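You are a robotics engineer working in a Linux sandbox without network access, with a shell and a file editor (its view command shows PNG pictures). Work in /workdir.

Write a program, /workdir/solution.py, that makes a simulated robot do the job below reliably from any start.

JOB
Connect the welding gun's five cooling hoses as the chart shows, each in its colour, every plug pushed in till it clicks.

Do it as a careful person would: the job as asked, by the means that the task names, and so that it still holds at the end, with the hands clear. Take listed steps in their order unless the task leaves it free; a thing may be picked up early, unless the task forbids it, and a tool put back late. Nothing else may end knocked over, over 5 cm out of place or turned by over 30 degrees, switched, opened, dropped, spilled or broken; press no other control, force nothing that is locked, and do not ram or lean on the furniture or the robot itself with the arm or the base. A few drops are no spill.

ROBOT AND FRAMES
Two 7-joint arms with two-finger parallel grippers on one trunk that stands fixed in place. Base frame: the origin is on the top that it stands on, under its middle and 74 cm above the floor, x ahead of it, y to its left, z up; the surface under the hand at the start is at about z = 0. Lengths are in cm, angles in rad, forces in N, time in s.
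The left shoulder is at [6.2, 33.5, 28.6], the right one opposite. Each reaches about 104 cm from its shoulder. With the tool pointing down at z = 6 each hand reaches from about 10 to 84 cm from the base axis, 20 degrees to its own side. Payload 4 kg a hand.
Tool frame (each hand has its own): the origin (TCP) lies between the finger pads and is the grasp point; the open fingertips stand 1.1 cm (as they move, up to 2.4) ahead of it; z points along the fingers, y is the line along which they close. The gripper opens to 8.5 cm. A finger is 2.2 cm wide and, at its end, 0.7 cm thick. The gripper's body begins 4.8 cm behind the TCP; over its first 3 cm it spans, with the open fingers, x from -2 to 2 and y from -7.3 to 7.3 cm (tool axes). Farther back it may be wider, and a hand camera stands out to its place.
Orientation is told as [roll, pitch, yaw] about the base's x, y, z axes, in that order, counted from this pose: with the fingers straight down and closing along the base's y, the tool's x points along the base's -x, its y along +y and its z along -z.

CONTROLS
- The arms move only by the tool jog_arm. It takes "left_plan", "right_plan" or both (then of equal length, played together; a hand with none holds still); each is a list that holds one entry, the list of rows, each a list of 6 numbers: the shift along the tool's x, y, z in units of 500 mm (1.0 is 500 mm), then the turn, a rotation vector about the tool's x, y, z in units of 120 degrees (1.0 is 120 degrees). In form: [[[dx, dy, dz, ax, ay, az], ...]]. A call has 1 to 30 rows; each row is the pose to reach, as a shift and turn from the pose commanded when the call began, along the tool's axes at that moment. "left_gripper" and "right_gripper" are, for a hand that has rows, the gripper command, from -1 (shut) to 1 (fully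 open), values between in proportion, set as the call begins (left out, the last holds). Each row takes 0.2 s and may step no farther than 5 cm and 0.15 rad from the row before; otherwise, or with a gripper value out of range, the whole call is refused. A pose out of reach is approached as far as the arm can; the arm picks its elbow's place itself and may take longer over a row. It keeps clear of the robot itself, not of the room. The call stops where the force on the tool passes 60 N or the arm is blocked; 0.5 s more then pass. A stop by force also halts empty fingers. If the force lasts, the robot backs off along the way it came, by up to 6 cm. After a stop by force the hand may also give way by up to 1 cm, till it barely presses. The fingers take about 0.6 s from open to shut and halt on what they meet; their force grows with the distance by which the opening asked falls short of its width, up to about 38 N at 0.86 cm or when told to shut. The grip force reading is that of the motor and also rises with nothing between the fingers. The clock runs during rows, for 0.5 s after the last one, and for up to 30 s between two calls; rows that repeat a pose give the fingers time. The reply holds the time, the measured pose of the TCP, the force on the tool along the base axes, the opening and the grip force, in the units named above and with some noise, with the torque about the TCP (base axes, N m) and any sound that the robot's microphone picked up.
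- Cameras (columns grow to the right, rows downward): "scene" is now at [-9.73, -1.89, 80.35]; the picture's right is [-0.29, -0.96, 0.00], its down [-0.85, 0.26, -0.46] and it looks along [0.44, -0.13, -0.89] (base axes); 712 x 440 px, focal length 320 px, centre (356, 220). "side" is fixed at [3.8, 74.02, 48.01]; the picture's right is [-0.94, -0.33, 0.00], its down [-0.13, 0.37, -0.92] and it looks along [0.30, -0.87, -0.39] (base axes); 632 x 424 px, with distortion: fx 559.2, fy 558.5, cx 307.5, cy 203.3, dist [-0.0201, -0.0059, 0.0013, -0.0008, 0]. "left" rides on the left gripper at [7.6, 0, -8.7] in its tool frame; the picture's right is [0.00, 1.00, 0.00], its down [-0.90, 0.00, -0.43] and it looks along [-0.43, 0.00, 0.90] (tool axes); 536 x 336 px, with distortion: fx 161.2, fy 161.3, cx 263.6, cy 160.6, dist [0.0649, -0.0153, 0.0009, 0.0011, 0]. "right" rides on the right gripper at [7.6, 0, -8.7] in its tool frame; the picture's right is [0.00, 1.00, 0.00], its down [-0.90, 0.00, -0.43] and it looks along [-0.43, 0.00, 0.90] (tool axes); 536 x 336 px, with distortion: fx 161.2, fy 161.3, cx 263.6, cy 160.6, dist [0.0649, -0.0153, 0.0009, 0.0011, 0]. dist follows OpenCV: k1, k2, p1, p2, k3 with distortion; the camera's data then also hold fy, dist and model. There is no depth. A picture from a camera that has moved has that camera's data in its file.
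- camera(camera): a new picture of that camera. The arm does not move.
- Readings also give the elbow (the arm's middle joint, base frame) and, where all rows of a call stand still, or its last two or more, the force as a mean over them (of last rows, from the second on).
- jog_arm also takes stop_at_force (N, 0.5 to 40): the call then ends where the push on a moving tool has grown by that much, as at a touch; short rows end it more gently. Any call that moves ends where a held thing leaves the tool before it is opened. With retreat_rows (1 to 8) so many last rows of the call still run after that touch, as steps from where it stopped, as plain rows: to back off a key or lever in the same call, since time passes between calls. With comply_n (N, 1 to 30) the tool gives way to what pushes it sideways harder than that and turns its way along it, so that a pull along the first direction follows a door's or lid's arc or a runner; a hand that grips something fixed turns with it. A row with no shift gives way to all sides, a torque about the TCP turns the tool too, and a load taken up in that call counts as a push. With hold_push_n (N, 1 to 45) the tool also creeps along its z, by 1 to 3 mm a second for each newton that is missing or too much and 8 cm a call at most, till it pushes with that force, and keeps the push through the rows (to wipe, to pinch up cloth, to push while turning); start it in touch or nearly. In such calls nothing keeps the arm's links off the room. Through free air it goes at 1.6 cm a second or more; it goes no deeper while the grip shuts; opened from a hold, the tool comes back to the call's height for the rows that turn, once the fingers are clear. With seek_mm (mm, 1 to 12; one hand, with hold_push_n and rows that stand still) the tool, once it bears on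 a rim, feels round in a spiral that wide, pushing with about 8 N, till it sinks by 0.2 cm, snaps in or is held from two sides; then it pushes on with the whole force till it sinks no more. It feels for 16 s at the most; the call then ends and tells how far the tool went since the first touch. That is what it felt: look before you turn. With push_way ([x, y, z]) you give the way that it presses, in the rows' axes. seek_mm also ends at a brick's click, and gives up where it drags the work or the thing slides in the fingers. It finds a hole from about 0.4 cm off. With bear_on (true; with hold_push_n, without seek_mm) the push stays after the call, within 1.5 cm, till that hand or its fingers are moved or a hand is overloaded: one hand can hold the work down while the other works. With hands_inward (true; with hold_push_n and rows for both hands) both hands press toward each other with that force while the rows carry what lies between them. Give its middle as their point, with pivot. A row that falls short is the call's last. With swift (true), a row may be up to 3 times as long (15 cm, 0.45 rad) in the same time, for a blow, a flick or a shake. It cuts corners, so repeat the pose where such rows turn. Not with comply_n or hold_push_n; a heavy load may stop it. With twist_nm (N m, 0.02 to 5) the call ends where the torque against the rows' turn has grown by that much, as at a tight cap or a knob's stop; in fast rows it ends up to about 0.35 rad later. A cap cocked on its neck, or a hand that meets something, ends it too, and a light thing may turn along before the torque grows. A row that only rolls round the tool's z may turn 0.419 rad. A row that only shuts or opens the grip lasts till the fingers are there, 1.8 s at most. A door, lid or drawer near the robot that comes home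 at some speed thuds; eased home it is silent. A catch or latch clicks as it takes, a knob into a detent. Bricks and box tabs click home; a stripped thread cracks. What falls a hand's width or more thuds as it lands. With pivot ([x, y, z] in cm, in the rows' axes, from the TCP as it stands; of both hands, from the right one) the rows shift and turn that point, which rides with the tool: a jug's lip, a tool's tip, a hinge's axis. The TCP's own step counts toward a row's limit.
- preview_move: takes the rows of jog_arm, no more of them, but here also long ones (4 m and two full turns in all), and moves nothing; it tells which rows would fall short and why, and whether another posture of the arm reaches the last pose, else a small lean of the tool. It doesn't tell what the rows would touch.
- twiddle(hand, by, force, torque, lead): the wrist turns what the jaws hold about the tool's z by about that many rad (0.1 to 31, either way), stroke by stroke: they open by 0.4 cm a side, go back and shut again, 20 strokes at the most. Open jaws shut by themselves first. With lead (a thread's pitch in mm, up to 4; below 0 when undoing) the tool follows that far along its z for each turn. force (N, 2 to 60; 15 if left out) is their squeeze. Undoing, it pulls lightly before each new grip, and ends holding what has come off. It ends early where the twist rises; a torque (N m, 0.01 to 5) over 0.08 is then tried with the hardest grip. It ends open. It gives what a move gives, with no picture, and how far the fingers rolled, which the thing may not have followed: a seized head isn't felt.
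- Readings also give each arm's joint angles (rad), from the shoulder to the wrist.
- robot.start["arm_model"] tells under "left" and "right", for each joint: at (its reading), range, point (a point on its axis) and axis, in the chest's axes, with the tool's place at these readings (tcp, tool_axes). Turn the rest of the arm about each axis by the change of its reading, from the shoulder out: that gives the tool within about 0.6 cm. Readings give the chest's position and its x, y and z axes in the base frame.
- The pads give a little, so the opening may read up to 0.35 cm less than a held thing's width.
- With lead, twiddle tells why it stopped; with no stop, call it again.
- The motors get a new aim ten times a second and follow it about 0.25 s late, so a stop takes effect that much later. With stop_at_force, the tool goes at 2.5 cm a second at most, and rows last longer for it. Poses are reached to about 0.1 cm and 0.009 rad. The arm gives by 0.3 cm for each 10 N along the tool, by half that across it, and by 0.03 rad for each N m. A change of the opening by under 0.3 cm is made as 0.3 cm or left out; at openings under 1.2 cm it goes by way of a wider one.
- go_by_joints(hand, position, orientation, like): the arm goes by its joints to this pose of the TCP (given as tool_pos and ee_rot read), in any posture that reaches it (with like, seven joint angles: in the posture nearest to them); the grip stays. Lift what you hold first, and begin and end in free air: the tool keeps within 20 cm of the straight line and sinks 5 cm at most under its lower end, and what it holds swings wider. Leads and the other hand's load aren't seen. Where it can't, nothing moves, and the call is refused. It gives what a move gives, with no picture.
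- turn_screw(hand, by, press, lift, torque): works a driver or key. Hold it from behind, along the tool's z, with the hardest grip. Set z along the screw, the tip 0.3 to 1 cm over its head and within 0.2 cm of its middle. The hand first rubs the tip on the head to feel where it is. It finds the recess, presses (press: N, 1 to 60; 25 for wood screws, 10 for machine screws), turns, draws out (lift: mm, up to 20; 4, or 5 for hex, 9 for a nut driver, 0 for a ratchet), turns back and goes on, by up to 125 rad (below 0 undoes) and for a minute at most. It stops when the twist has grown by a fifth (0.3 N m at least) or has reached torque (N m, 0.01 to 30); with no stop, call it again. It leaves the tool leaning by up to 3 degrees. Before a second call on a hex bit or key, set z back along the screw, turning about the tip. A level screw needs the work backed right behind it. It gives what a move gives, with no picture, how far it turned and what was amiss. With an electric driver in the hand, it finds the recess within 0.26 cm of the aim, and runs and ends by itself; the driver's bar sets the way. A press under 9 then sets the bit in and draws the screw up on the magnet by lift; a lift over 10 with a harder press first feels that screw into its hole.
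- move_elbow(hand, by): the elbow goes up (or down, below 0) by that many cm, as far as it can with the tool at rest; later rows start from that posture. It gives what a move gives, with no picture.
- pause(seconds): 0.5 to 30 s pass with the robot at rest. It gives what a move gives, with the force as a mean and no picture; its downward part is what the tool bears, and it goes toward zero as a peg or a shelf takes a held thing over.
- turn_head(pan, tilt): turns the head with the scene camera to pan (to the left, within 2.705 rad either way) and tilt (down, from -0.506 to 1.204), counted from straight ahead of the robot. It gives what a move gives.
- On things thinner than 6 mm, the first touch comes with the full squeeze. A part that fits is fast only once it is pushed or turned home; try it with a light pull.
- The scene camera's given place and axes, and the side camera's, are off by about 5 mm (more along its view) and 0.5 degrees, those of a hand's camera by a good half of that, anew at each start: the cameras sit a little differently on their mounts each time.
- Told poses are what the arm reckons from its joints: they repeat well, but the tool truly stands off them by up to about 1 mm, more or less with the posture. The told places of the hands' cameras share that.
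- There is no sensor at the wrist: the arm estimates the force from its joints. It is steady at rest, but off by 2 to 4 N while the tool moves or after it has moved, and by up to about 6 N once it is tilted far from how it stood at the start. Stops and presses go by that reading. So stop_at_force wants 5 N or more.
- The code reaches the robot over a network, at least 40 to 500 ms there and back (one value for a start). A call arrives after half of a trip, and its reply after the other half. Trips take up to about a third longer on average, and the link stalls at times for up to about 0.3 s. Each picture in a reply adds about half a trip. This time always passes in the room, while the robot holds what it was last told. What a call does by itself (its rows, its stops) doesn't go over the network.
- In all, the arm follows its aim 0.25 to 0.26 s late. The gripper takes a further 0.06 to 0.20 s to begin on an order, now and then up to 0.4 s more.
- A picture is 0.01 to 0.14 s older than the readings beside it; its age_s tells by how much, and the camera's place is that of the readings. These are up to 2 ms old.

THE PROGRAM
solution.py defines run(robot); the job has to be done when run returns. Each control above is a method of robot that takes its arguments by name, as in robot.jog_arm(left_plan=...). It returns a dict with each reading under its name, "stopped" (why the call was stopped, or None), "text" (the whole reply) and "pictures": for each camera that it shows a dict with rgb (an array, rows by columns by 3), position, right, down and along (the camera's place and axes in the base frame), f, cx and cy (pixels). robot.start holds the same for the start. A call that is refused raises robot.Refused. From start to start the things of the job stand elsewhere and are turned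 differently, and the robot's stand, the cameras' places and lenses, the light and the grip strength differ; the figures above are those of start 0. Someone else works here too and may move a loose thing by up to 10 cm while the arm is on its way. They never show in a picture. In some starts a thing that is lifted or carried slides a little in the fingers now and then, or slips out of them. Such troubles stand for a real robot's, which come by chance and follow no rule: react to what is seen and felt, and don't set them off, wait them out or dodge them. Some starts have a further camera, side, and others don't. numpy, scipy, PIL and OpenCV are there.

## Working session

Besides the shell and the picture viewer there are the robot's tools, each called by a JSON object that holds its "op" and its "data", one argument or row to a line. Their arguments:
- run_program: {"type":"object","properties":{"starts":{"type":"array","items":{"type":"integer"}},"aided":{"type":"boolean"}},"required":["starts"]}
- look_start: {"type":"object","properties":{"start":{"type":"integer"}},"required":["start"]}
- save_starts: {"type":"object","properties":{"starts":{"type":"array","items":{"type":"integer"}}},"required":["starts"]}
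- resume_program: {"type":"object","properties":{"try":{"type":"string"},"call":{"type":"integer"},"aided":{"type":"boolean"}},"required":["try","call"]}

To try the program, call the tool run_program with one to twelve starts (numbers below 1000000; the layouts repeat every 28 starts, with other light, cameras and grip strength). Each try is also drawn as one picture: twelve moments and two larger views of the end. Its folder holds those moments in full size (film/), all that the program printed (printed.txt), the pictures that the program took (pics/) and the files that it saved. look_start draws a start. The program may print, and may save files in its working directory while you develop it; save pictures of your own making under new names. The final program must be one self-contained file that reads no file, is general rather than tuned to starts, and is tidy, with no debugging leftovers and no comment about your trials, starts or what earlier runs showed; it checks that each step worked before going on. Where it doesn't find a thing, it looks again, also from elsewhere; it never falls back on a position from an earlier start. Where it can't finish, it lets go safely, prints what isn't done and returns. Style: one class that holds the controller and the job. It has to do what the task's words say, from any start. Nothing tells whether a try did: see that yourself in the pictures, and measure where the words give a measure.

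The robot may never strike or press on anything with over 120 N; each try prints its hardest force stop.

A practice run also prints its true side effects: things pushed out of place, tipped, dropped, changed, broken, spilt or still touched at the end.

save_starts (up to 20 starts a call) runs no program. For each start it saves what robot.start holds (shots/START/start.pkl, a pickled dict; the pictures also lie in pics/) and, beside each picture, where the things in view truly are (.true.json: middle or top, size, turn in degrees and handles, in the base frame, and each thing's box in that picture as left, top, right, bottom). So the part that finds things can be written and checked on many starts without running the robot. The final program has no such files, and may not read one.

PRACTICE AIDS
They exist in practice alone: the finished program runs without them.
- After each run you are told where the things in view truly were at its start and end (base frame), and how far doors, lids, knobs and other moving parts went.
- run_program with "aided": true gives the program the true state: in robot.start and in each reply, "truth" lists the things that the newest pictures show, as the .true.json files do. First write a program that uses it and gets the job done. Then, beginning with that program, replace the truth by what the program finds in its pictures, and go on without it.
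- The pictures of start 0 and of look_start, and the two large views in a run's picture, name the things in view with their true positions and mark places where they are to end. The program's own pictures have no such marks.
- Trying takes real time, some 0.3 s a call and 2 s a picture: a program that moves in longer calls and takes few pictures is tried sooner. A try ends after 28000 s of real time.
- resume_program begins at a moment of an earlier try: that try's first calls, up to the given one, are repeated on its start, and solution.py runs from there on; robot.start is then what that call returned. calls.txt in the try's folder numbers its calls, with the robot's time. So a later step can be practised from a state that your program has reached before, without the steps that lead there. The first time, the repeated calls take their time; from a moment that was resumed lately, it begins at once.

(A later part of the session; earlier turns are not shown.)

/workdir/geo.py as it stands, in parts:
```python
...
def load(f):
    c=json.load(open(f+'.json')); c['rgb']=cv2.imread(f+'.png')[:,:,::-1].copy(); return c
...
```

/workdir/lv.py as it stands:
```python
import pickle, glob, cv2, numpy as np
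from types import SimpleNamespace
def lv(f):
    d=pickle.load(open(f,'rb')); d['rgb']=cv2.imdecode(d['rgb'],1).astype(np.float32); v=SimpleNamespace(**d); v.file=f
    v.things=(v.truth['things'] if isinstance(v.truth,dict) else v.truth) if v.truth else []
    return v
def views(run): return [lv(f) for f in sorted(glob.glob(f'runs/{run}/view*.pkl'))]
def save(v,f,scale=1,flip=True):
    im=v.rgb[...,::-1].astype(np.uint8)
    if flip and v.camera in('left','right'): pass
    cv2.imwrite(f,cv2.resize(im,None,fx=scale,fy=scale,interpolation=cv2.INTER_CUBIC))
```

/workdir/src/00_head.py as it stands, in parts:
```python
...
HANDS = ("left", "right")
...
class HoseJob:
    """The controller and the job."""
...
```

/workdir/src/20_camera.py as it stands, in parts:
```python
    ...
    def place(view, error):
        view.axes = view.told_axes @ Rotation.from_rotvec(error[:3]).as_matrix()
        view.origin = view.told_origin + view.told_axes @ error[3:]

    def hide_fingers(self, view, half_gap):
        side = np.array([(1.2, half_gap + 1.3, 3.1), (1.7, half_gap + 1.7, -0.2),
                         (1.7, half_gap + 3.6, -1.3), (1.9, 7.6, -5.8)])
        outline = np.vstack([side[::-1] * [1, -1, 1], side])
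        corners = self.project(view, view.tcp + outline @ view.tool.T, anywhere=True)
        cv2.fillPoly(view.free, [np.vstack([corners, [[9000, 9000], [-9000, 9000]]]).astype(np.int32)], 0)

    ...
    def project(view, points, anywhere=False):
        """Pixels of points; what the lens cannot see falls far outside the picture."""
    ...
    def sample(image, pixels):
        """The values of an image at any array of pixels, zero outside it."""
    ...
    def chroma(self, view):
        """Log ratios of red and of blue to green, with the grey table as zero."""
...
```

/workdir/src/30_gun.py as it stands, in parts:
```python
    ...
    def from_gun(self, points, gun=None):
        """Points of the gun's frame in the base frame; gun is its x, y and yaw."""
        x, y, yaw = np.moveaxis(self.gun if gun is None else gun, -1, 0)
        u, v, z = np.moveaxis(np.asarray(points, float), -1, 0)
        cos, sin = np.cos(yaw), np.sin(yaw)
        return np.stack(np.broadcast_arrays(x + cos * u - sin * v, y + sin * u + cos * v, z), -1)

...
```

```bash
cd /workdir && grep "^ " runs/009_start3/log.txt | grep " r n=" | sed 's/ F \[.*\] gap [0-9.]*//' | cut -c1-120 | awk 'NR<=14 || NR>24' | grep -v "n=[1-3] " | head -60; echo;  grep "^ " runs/009_start2/log.txt | grep " l n=" | sed 's/ F \[.*\] gap [0-9.]*//' | cut -c1-120 | head -20
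```

```text
  5.4 r n=19 st [37.05, -19.67, 23.99, 0.77, -0.0, 0.0] q [-0.2, 0.2, -0.7, 1.9, 0.1, 1.2, 0.2] el -35 
  10.0 r n=19 st [33.24, -18.51, 13.82, -1.6, 0.0, 0.0] q [0.2, 0.2, -0.3, 2.1, 0.1, 0.8, -2.2] el -32 
  14.5 r n=13 st [30.17, -29.35, 14.4, -0.9, 0.26, 0.0] q [0.1, 0.0, -0.4, 2.4, 0.4, 0.7, -1.7] el -33 
  17.8 r n=12 st [30.16, -29.35, 14.39, -0.9, 0.25, -0.0] q [0.1, 0.0, -0.4, 2.4, 0.4, 0.7, -1.7] el -33 
  21.8 r n=11 st [31.67, -18.54, 14.16, 0.41, 0.12, 0.0] q [0.1, 0.1, -0.5, 2.3, 0.1, 0.6, -0.2] el -33 
  24.7 r n=10 st [33.15, -8.59, 13.88, 1.61, -0.0, 0.0] q [0.2, 0.4, -0.7, 2.0, 0.4, 0.9, 0.5] el -31 
  30.7 r n=13 st [34.25, -25.53, 23.15, -0.01, -0.15, 0.01] q [-0.1, 0.2, -0.4, 1.9, 0.0, 1.2, -0.3] el -34 
  35.3 r n=13 st [23.34, -5.13, 21.02, -1.57, 0.11, 0.0] q [0.9, 0.2, -0.2, 1.9, 0.1, 1.2, -2.7] el -26 
  39.2 r n=6 st [24.52, -24.75, 22.64, -1.57, -0.11, 0.0] q [0.5, -0.2, 0.2, 2.3, -0.1, 1.1, -1.8] el -38 
  44.5 r n=13 st [30.09, -43.97, 48.0, -0.0, -0.0, 0.0] q [0.9, -0.2, 1.0, 1.3, 0.2, 1.9, 0.1] el -40 
  75.8 r n=9 st [34.23, -25.57, 23.14, 0.0, -0.15, -0.0] q [0.9, 0.2, 0.8, 1.9, -0.1, 1.3, -0.0] el -28 
  80.7 r n=14 st [23.43, -5.03, 21.21, -1.57, 0.1, -0.0] q [1.6, 0.2, 0.6, 1.9, -0.1, 1.2, -2.5] el -24 
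  84.4 r n=6 st [24.46, -24.96, 22.64, -1.57, -0.1, -0.0] q [1.4, -0.4, 0.8, 2.3, 0.2, 1.1, -2.3] el -49 
  89.9 r n=13 st [30.04, -43.86, 48.1, 0.0, 0.01, -0.0] q [1.4, -0.5, 1.0, 1.3, 0.4, 2.1, -0.2] el -51 
  224.5 r n=6 st [24.45, -24.8, 22.55, -1.57, -0.11, -0.0] q [1.6, -0.5, 0.9, 2.3, 0.3, 1.2, -2.5] el -53 
  233.5 r n=14 st [26.81, -7.8, 19.67, 0.0, 0.1, -0.01] q [2.9, -0.4, 1.7, 2.1, 0.6, 1.1, -1.5] el -35 
  235.3 r n=14 st [27.56, -2.49, 18.9, 0.47, 0.18, 0.0] q [3.1, -0.5, 1.7, 2.1, 0.8, 1.0, -1.3] el -33  right hand out o
  236.4 r n=8 st [27.65, -2.44, 18.8, 0.48, 0.18, 0.0] q [3.1, -0.5, 1.6, 2.1, 0.8, 1.1, -1.3] el -33  right hand out of
  237.4 r n=11 st [27.59, -2.47, 18.73, 0.49, 0.18, 0.0] q [3.1, -0.6, 1.6, 2.1, 0.8, 1.1, -1.3] el -34  right hand out 
  242.2 r n=12 st [26.46, -2.35, 21.55, 0.34, 0.19, 0.0] q [3.1, -0.5, 1.6, 2.0, 0.7, 1.1, -1.4] el -33  right hand out 
  244.0 r n=13 st [26.87, -2.09, 21.63, 0.33, 0.19, 0.01] q [3.1, -0.5, 1.6, 2.0, 0.7, 1.1, -1.4] el -33  right hand out

  4.7 l n=19 st [36.83, -3.66, 25.81, -0.71, -0.0, 0.0] q [1.2, 0.5, 0.6, 1.4, -0.3, 1.4, 0.1] el 15 
  8.9 l n=18 st [28.46, -2.69, 13.87, 1.59, -0.0, -0.0] q [1.7, 0.6, 1.1, 1.8, -0.7, 1.1, -1.9] el 7 
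  12.5 l n=13 st [28.33, -7.11, 13.9, -0.01, -0.0, 0.0] q [1.5, 0.6, 0.7, 1.7, -0.4, 1.0, -0.7] el 10 
  15.7 l n=13 st [28.41, -11.5, 13.94, -1.61, -0.0, -0.0] q [1.3, 0.6, 0.3, 1.5, -0.2, 1.0, 0.7] el 11 
  19.6 l n=14 st [26.29, 1.0, 14.17, 0.06, 0.17, -0.0] q [1.8, 0.4, 0.9, 2.0, -0.2, 0.8, -0.9] el 17 
  22.8 l n=13 st [25.38, 7.33, 14.34, 0.89, 0.25, -0.0] q [2.0, 0.5, 1.2, 2.1, -0.2, 0.9, -1.6] el 14 
  27.6 l n=13 st [29.33, 3.43, 23.15, -0.0, -0.15, 0.0] q [1.4, 0.4, 0.8, 1.7, -0.4, 1.3, -0.5] el 18 
  31.2 l n=13 st [21.42, 0.71, 22.66, 1.58, -0.1, -0.0] q [2.2, 0.2, 1.3, 2.0, -0.3, 1.1, -2.3] el 24 
  33.4 l n=6 st [18.43, -17.12, 21.23, 1.57, 0.1, 0.0] q [1.8, 0.8, 1.0, 1.2, -0.6, 1.5, -2.5] el 4 
  37.7 l n=15 st [29.98, 30.21, 47.82, 0.0, -0.0, -0.0] q [1.8, -0.5, 0.9, 1.4, 0.4, 2.1, -0.8] el 51 
  66.9 l n=10 st [29.21, 3.36, 23.29, -0.01, -0.15, 0.0] q [3.1, -0.6, 1.8, 1.7, 0.5, 1.3, -1.3] el 33 
  70.6 l n=14 st [21.46, 0.7, 22.68, 1.58, -0.11, 0.0] q [3.1, -0.3, 1.8, 2.0, 0.3, 1.0, -3.0] el 33 
  71.8 l n=6 st [21.48, 0.57, 22.68, 1.58, -0.11, 0.0] q [3.1, -0.3, 1.7, 2.0, 0.4, 1.0, -3.1] el 33  left hand out of r
  76.5 l n=13 st [21.48, 0.57, 22.68, 1.57, -0.11, 0.0] q [3.1, -0.3, 1.7, 2.0, 0.4, 1.0, -3.1] el 33  left hand out of 
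  77.3 l n=11 st [21.52, 0.45, 22.67, 1.56, -0.1, 0.0] q [3.1, -0.4, 1.7, 2.0, 0.4, 1.1, -3.0] el 33  left hand out of r
  78.1 l n=18 st [21.63, 0.47, 22.67, 1.56, -0.11, 0.0] q [3.1, -0.4, 1.7, 2.0, 0.4, 1.1, -3.1] el 33  left hand out of 
  79.5 l n=2 st [21.63, 0.46, 22.67, 1.56, -0.11, 0.0] q [3.1, -0.4, 1.7, 2.0, 0.4, 1.1, -3.1] el 33 
  80.7 l n=3 st [21.6, 0.45, 25.66, 1.56, -0.11, -0.0] q [3.0, -0.3, 1.7, 1.9, 0.3, 1.1, -2.9] el 33 
  81.7 l n=20 st [21.59, 0.65, 25.71, 1.54, -0.07, 0.0] q [3.1, -0.4, 1.7, 1.9, 0.4, 1.2, -3.1] el 33  left hand out of 
  82.7 l n=18 st [21.59, 0.64, 25.71, 1.54, -0.07, 0.0] q [3.1, -0.4, 1.7, 1.9, 0.4, 1.2, -3.1] el 33  left hand out of 
```

```bash
cd /workdir && cat > off.py <<'E'
import glob,sys
from lv import *
src=''.join(open(f).read() for f in sorted(glob.glob('src/*.py')))
G={}; exec(compile(src,'all','exec'),G); globals().update({k:v for k,v in G.items() if not k.startswith('__')})
import pickle
class FakeRobot: start=pickle.load(open('shots/0/start.pkl','rb'))
def job(): return HoseJob(FakeRobot())
def prep(J,v):
    v.free=np.ones(v.rgb.shape[:2],np.float32)
    if v.camera in HANDS:
        o,a=v.origin,v.axes; J.place(v,np.zeros(6)); J.hide_fingers(v,v.gap/2); v.origin,v.axes=o,a
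    return v
def true_plugs(views):
    H={}
    for v in views:
        for t in v.things: H[(t['name'],tuple(np.round(t['centre'],0)))]=t
    T=list(H.values()); plugs=[]
    for t in T:
        if 'hose plug' in t['name']:
            col=t['name'].split()[0]; c=np.array(t['centre'])
            if any(np.linalg.norm(p.centre-c)<0.5 for p in plugs): continue
            ks=[(abs(np.linalg.norm(np.array(k)-c)-2.4),i,np.array(k)) for i,h in enumerate(T) if h['name']==col+' cooling hose' for k in h['corners']]
            if not ks: continue
            best=min(ks,key=lambda x:x[0])
            a=c-best[2]; a/=np.linalg.norm(a)
            plugs.append(SimpleNamespace(colour=col,centre=c,at=c-0.4*a,axis=a,hose=best[1],res=best[0],t=t))
    return plugs
E
cat > t_col.py <<'E'
from off import *
J=job(); img=np.full((900,900,3),255,np.uint8)
cols={'red':(0,0,255),'blue':(255,0,0),'yellow':(0,200,200),'nip':(0,80,120),'fer':(120,120,120),'copper':(200,0,200),'brass':(0,160,0)}
S={k:[] for k in cols}
for run in ('009_start6','009_start0','009_start3','009_start2'):
    for v in views(run):
        if v.camera=='scene' or v.gun is None or v.n<7: continue
        prep(J,v); J.gun=v.gun; ch=J.chroma(v)
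        def add(k,P):
            px=J.project(v,np.array(P))
            if J.sample(v.free,px[None])[0]>0.99 and np.linalg.norm(P-v.origin)<42: S[k].append(J.sample(ch,px[None])[0])
        for p in true_plugs([v]):
            add(p.colour,p.at); add(p.colour,p.at-3*p.axis)
            if p.at[0]<v.gun[0]-3: add('nip',p.at+2.2*p.axis)
            add('fer',p.at-1.8*p.axis)
        for k in range(3):
            add('copper',J.from_gun([np.random.uniform(1,5),np.random.uniform(-36,-28),12.7])); add('brass',J.from_gun([np.random.uniform(1,4.6),np.random.uniform(-15,2),8.2]))
for k in ('copper','brass','fer','nip','red','blue','yellow'):
    a=np.array(S[k]); print(k,len(a),np.percentile(a,[10,50,90],axis=0).round(2).tolist())
    for r,b in a: cv2.circle(img,(int(400+r*200),int(300-b*200)),1,cols[k],-1)
for t in np.arange(-2,2.6,0.5): cv2.line(img,(int(400+t*200),0),(int(400+t*200),900),(220,220,220)); cv2.line(img,(0,int(300-t*200)),(900,int(300-t*200)),(220,220,220))
cv2.imwrite('v/a.png',img)
E
python3 t_col.py
```

```text
copper 240 [[0.49, -0.55], [0.52, -0.48], [0.57, -0.43]]
brass 212 [[0.21, -0.91], [0.26, -0.8], [0.29, -0.71]]
fer 888 [[-0.02, -0.17], [0.04, -0.05], [0.13, 0.05]]
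nip 537 [[0.12, -0.73], [0.2, -0.53], [0.26, -0.34]]
red 565 [[0.72, -0.13], [0.84, -0.08], [0.99, -0.05]]
blue 783 [[-0.5, 0.39], [-0.4, 0.45], [-0.3, 0.5]]
yellow 425 [[0.17, -0.99], [0.2, -0.84], [0.22, -0.64]]
```

View /workdir/v/a.png

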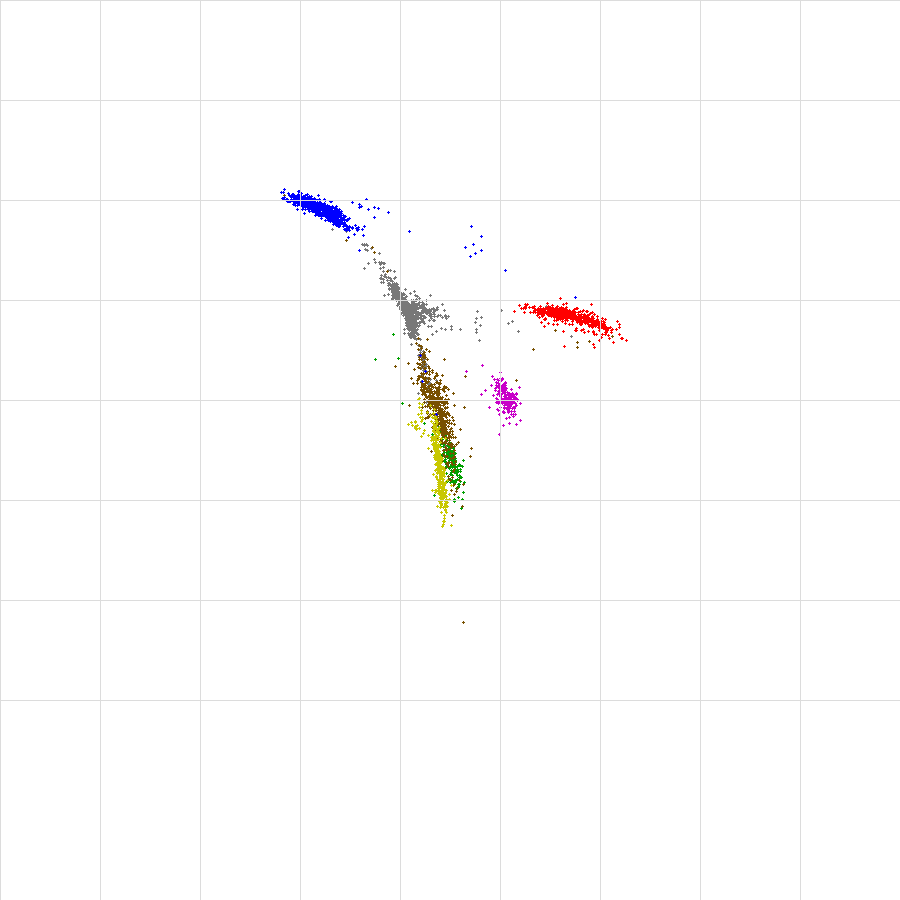

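```bash
cd /workdir && ls shots/0 shots/0/pics | head -20; python3 - <<'E'
import cv2,numpy as np,glob
ims=[]
for s in range(14):
    f=glob.glob(f'/workdir/shots/{s}/pics/*scene.png')[0]; im=cv2.imread(f)[60:400,90:620]; cv2.putText(im,str(s),(4,20),0,0.7,(0,255,0),2); ims.append(im)
ims.append(np.zeros_like(ims[0]))
cv2.imwrite('/workdir/v/a.png',np.vstack([np.hstack(ims[i:i+3]) for i in range(0,15,3)]))
E
```

```text
shots/0:
pics
start.pkl

shots/0/pics:
000_left.json
000_left.png
000_left.true.json
000_right.json
000_right.png
000_right.true.json
000_scene.json
000_scene.png
000_scene.true.json
000_side.json
000_side.png
000_side.true.json
```

View /workdir/v/a.png

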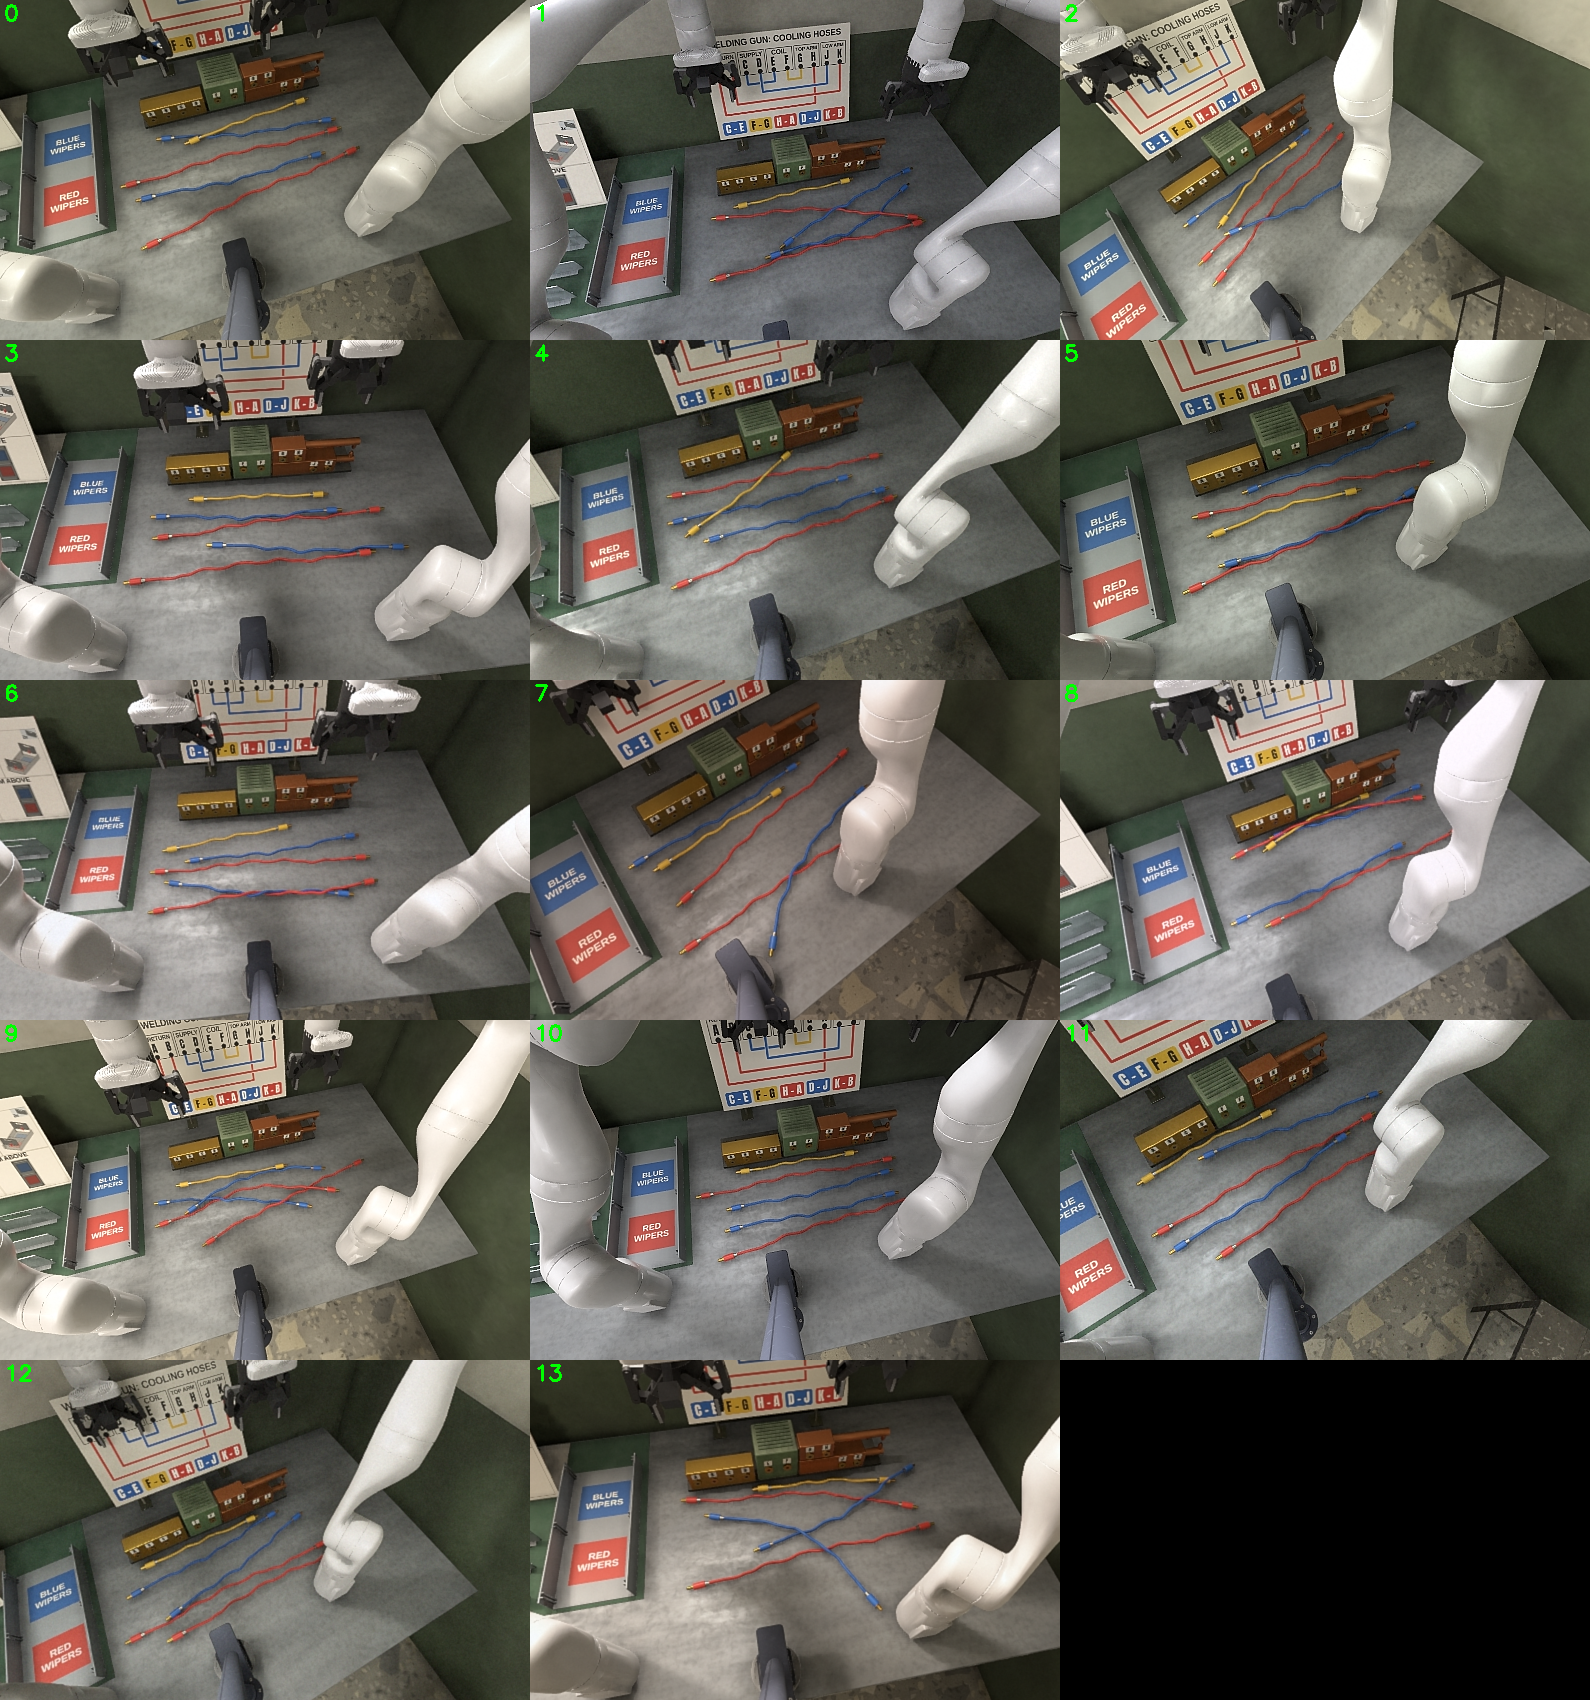

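```bash
cd /workdir && cat > t_wb.py <<'E'
from off import *
J=job()
for run in ('009_start6','009_start0','009_start3','009_start2'):
    R={'left':[],'right':[]}
    for v in views(run):
        if v.camera=='scene': continue
        prep(J,v); light=np.log(v.rgb+6); r=light[...,[0,2]]-light[...,[1]]
        R[v.camera].append((r-J.chroma(v))[0,0])
    for k,a in R.items(): a=np.array(a); print(run,k,a[:3].round(3).tolist(),np.percentile(a,[5,50,95],axis=0).round(3).tolist())
E
python3 t_wb.py
cat > t_prof.py <<'E'
from off import *
J=job(); ims=[]
for run,n in (('010_start6',None),('010_start3',None),('009_start6',32),('009_start6',68),('009_start0',50),('009_start0',86),('009_start3',32)):
    V=views(run); v=V[n] if n else V[10]
    p=min(true_plugs([v]),key=lambda p:np.linalg.norm(p.at-v.tcp))
    ray=p.centre-v.origin; e=np.cross(ray,p.axis); e/=np.linalg.norm(e)
    s,t=np.meshgrid(np.arange(-4,4,0.01),np.arange(-1.2,1.2,0.01))
    im=J.sample(v.rgb,J.project(v,p.centre+s[...,None]*p.axis+t[...,None]*e))[...,::-1].astype(np.uint8).copy()
    im=np.clip(im*1.5,0,255).astype(np.uint8)
    for x in np.arange(-4,4,0.2): cv2.line(im,(int(round(400+x*100)),0),(int(round(400+x*100)),30 if abs(x-round(x))<.01 else 12),(0,255,0))
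    cv2.putText(im,'cos %.2f'%(ray@p.axis/np.linalg.norm(ray)),(5,230),0,0.6,(0,255,0)); ims.append(im)
ims.append(ims[0]*0)
cv2.imwrite('v/a.png',np.hstack([np.vstack(ims[:4]),np.vstack(ims[4:])]))
E
python3 t_prof.py
```

```text
009_start6 left [[0.0430000014603138, -0.054999999701976776], [0.04399999976158142, -0.04399999976158142], [0.0, 0.0]] [[0.017, -0.066], [0.043, -0.048], [0.045, -0.019]]
009_start6 right [[0.019999999552965164, -0.050999999046325684], [0.017999999225139618, -0.07100000232458115], [0.01899999938905239, -0.05299999937415123]] [[0.015, -0.059], [0.02, -0.053], [0.021, -0.045]]
009_start0 left [[0.024000000208616257, -0.08699999749660492], [0.02500000037252903, -0.08100000023841858], [0.0, 0.0]] [[0.021, -0.102], [0.025, -0.086], [0.027, -0.081]]
009_start0 right [[0.01899999938905239, -0.09399999678134918], [0.01600000075995922, -0.1080000028014183], [0.017000000923871994, -0.0949999988079071]] [[0.013, -0.099], [0.018, -0.096], [0.019, -0.093]]
009_start3 left [[0.01600000075995922, -0.06199999898672104], [0.017000000923871994, -0.05400000140070915], [0.0, 0.0]] [[0.003, -0.069], [0.015, -0.057], [0.018, -0.013]]
009_start3 right [[0.008999999612569809, -0.04800000041723251], [0.007000000216066837, -0.06499999761581421], [0.00800000037997961, -0.04800000041723251]] [[0.008, -0.052], [0.008, -0.049], [0.01, -0.047]]
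009_start2 left [[-0.11500000208616257, 0.004000000189989805], [-0.1120000034570694, 0.0], [-0.11599999666213989, 0.00800000037997961]] [[-0.116, -0.005], [-0.115, 0.003], [-0.112, 0.006]]
009_start2 right [[0.039000000804662704, -0.09700000286102295], [0.04100000113248825, -0.0989999994635582], [0.03799999877810478, -0.09399999678134918]] [[0.036, -0.098], [0.039, -0.093], [0.04, -0.09]]
```

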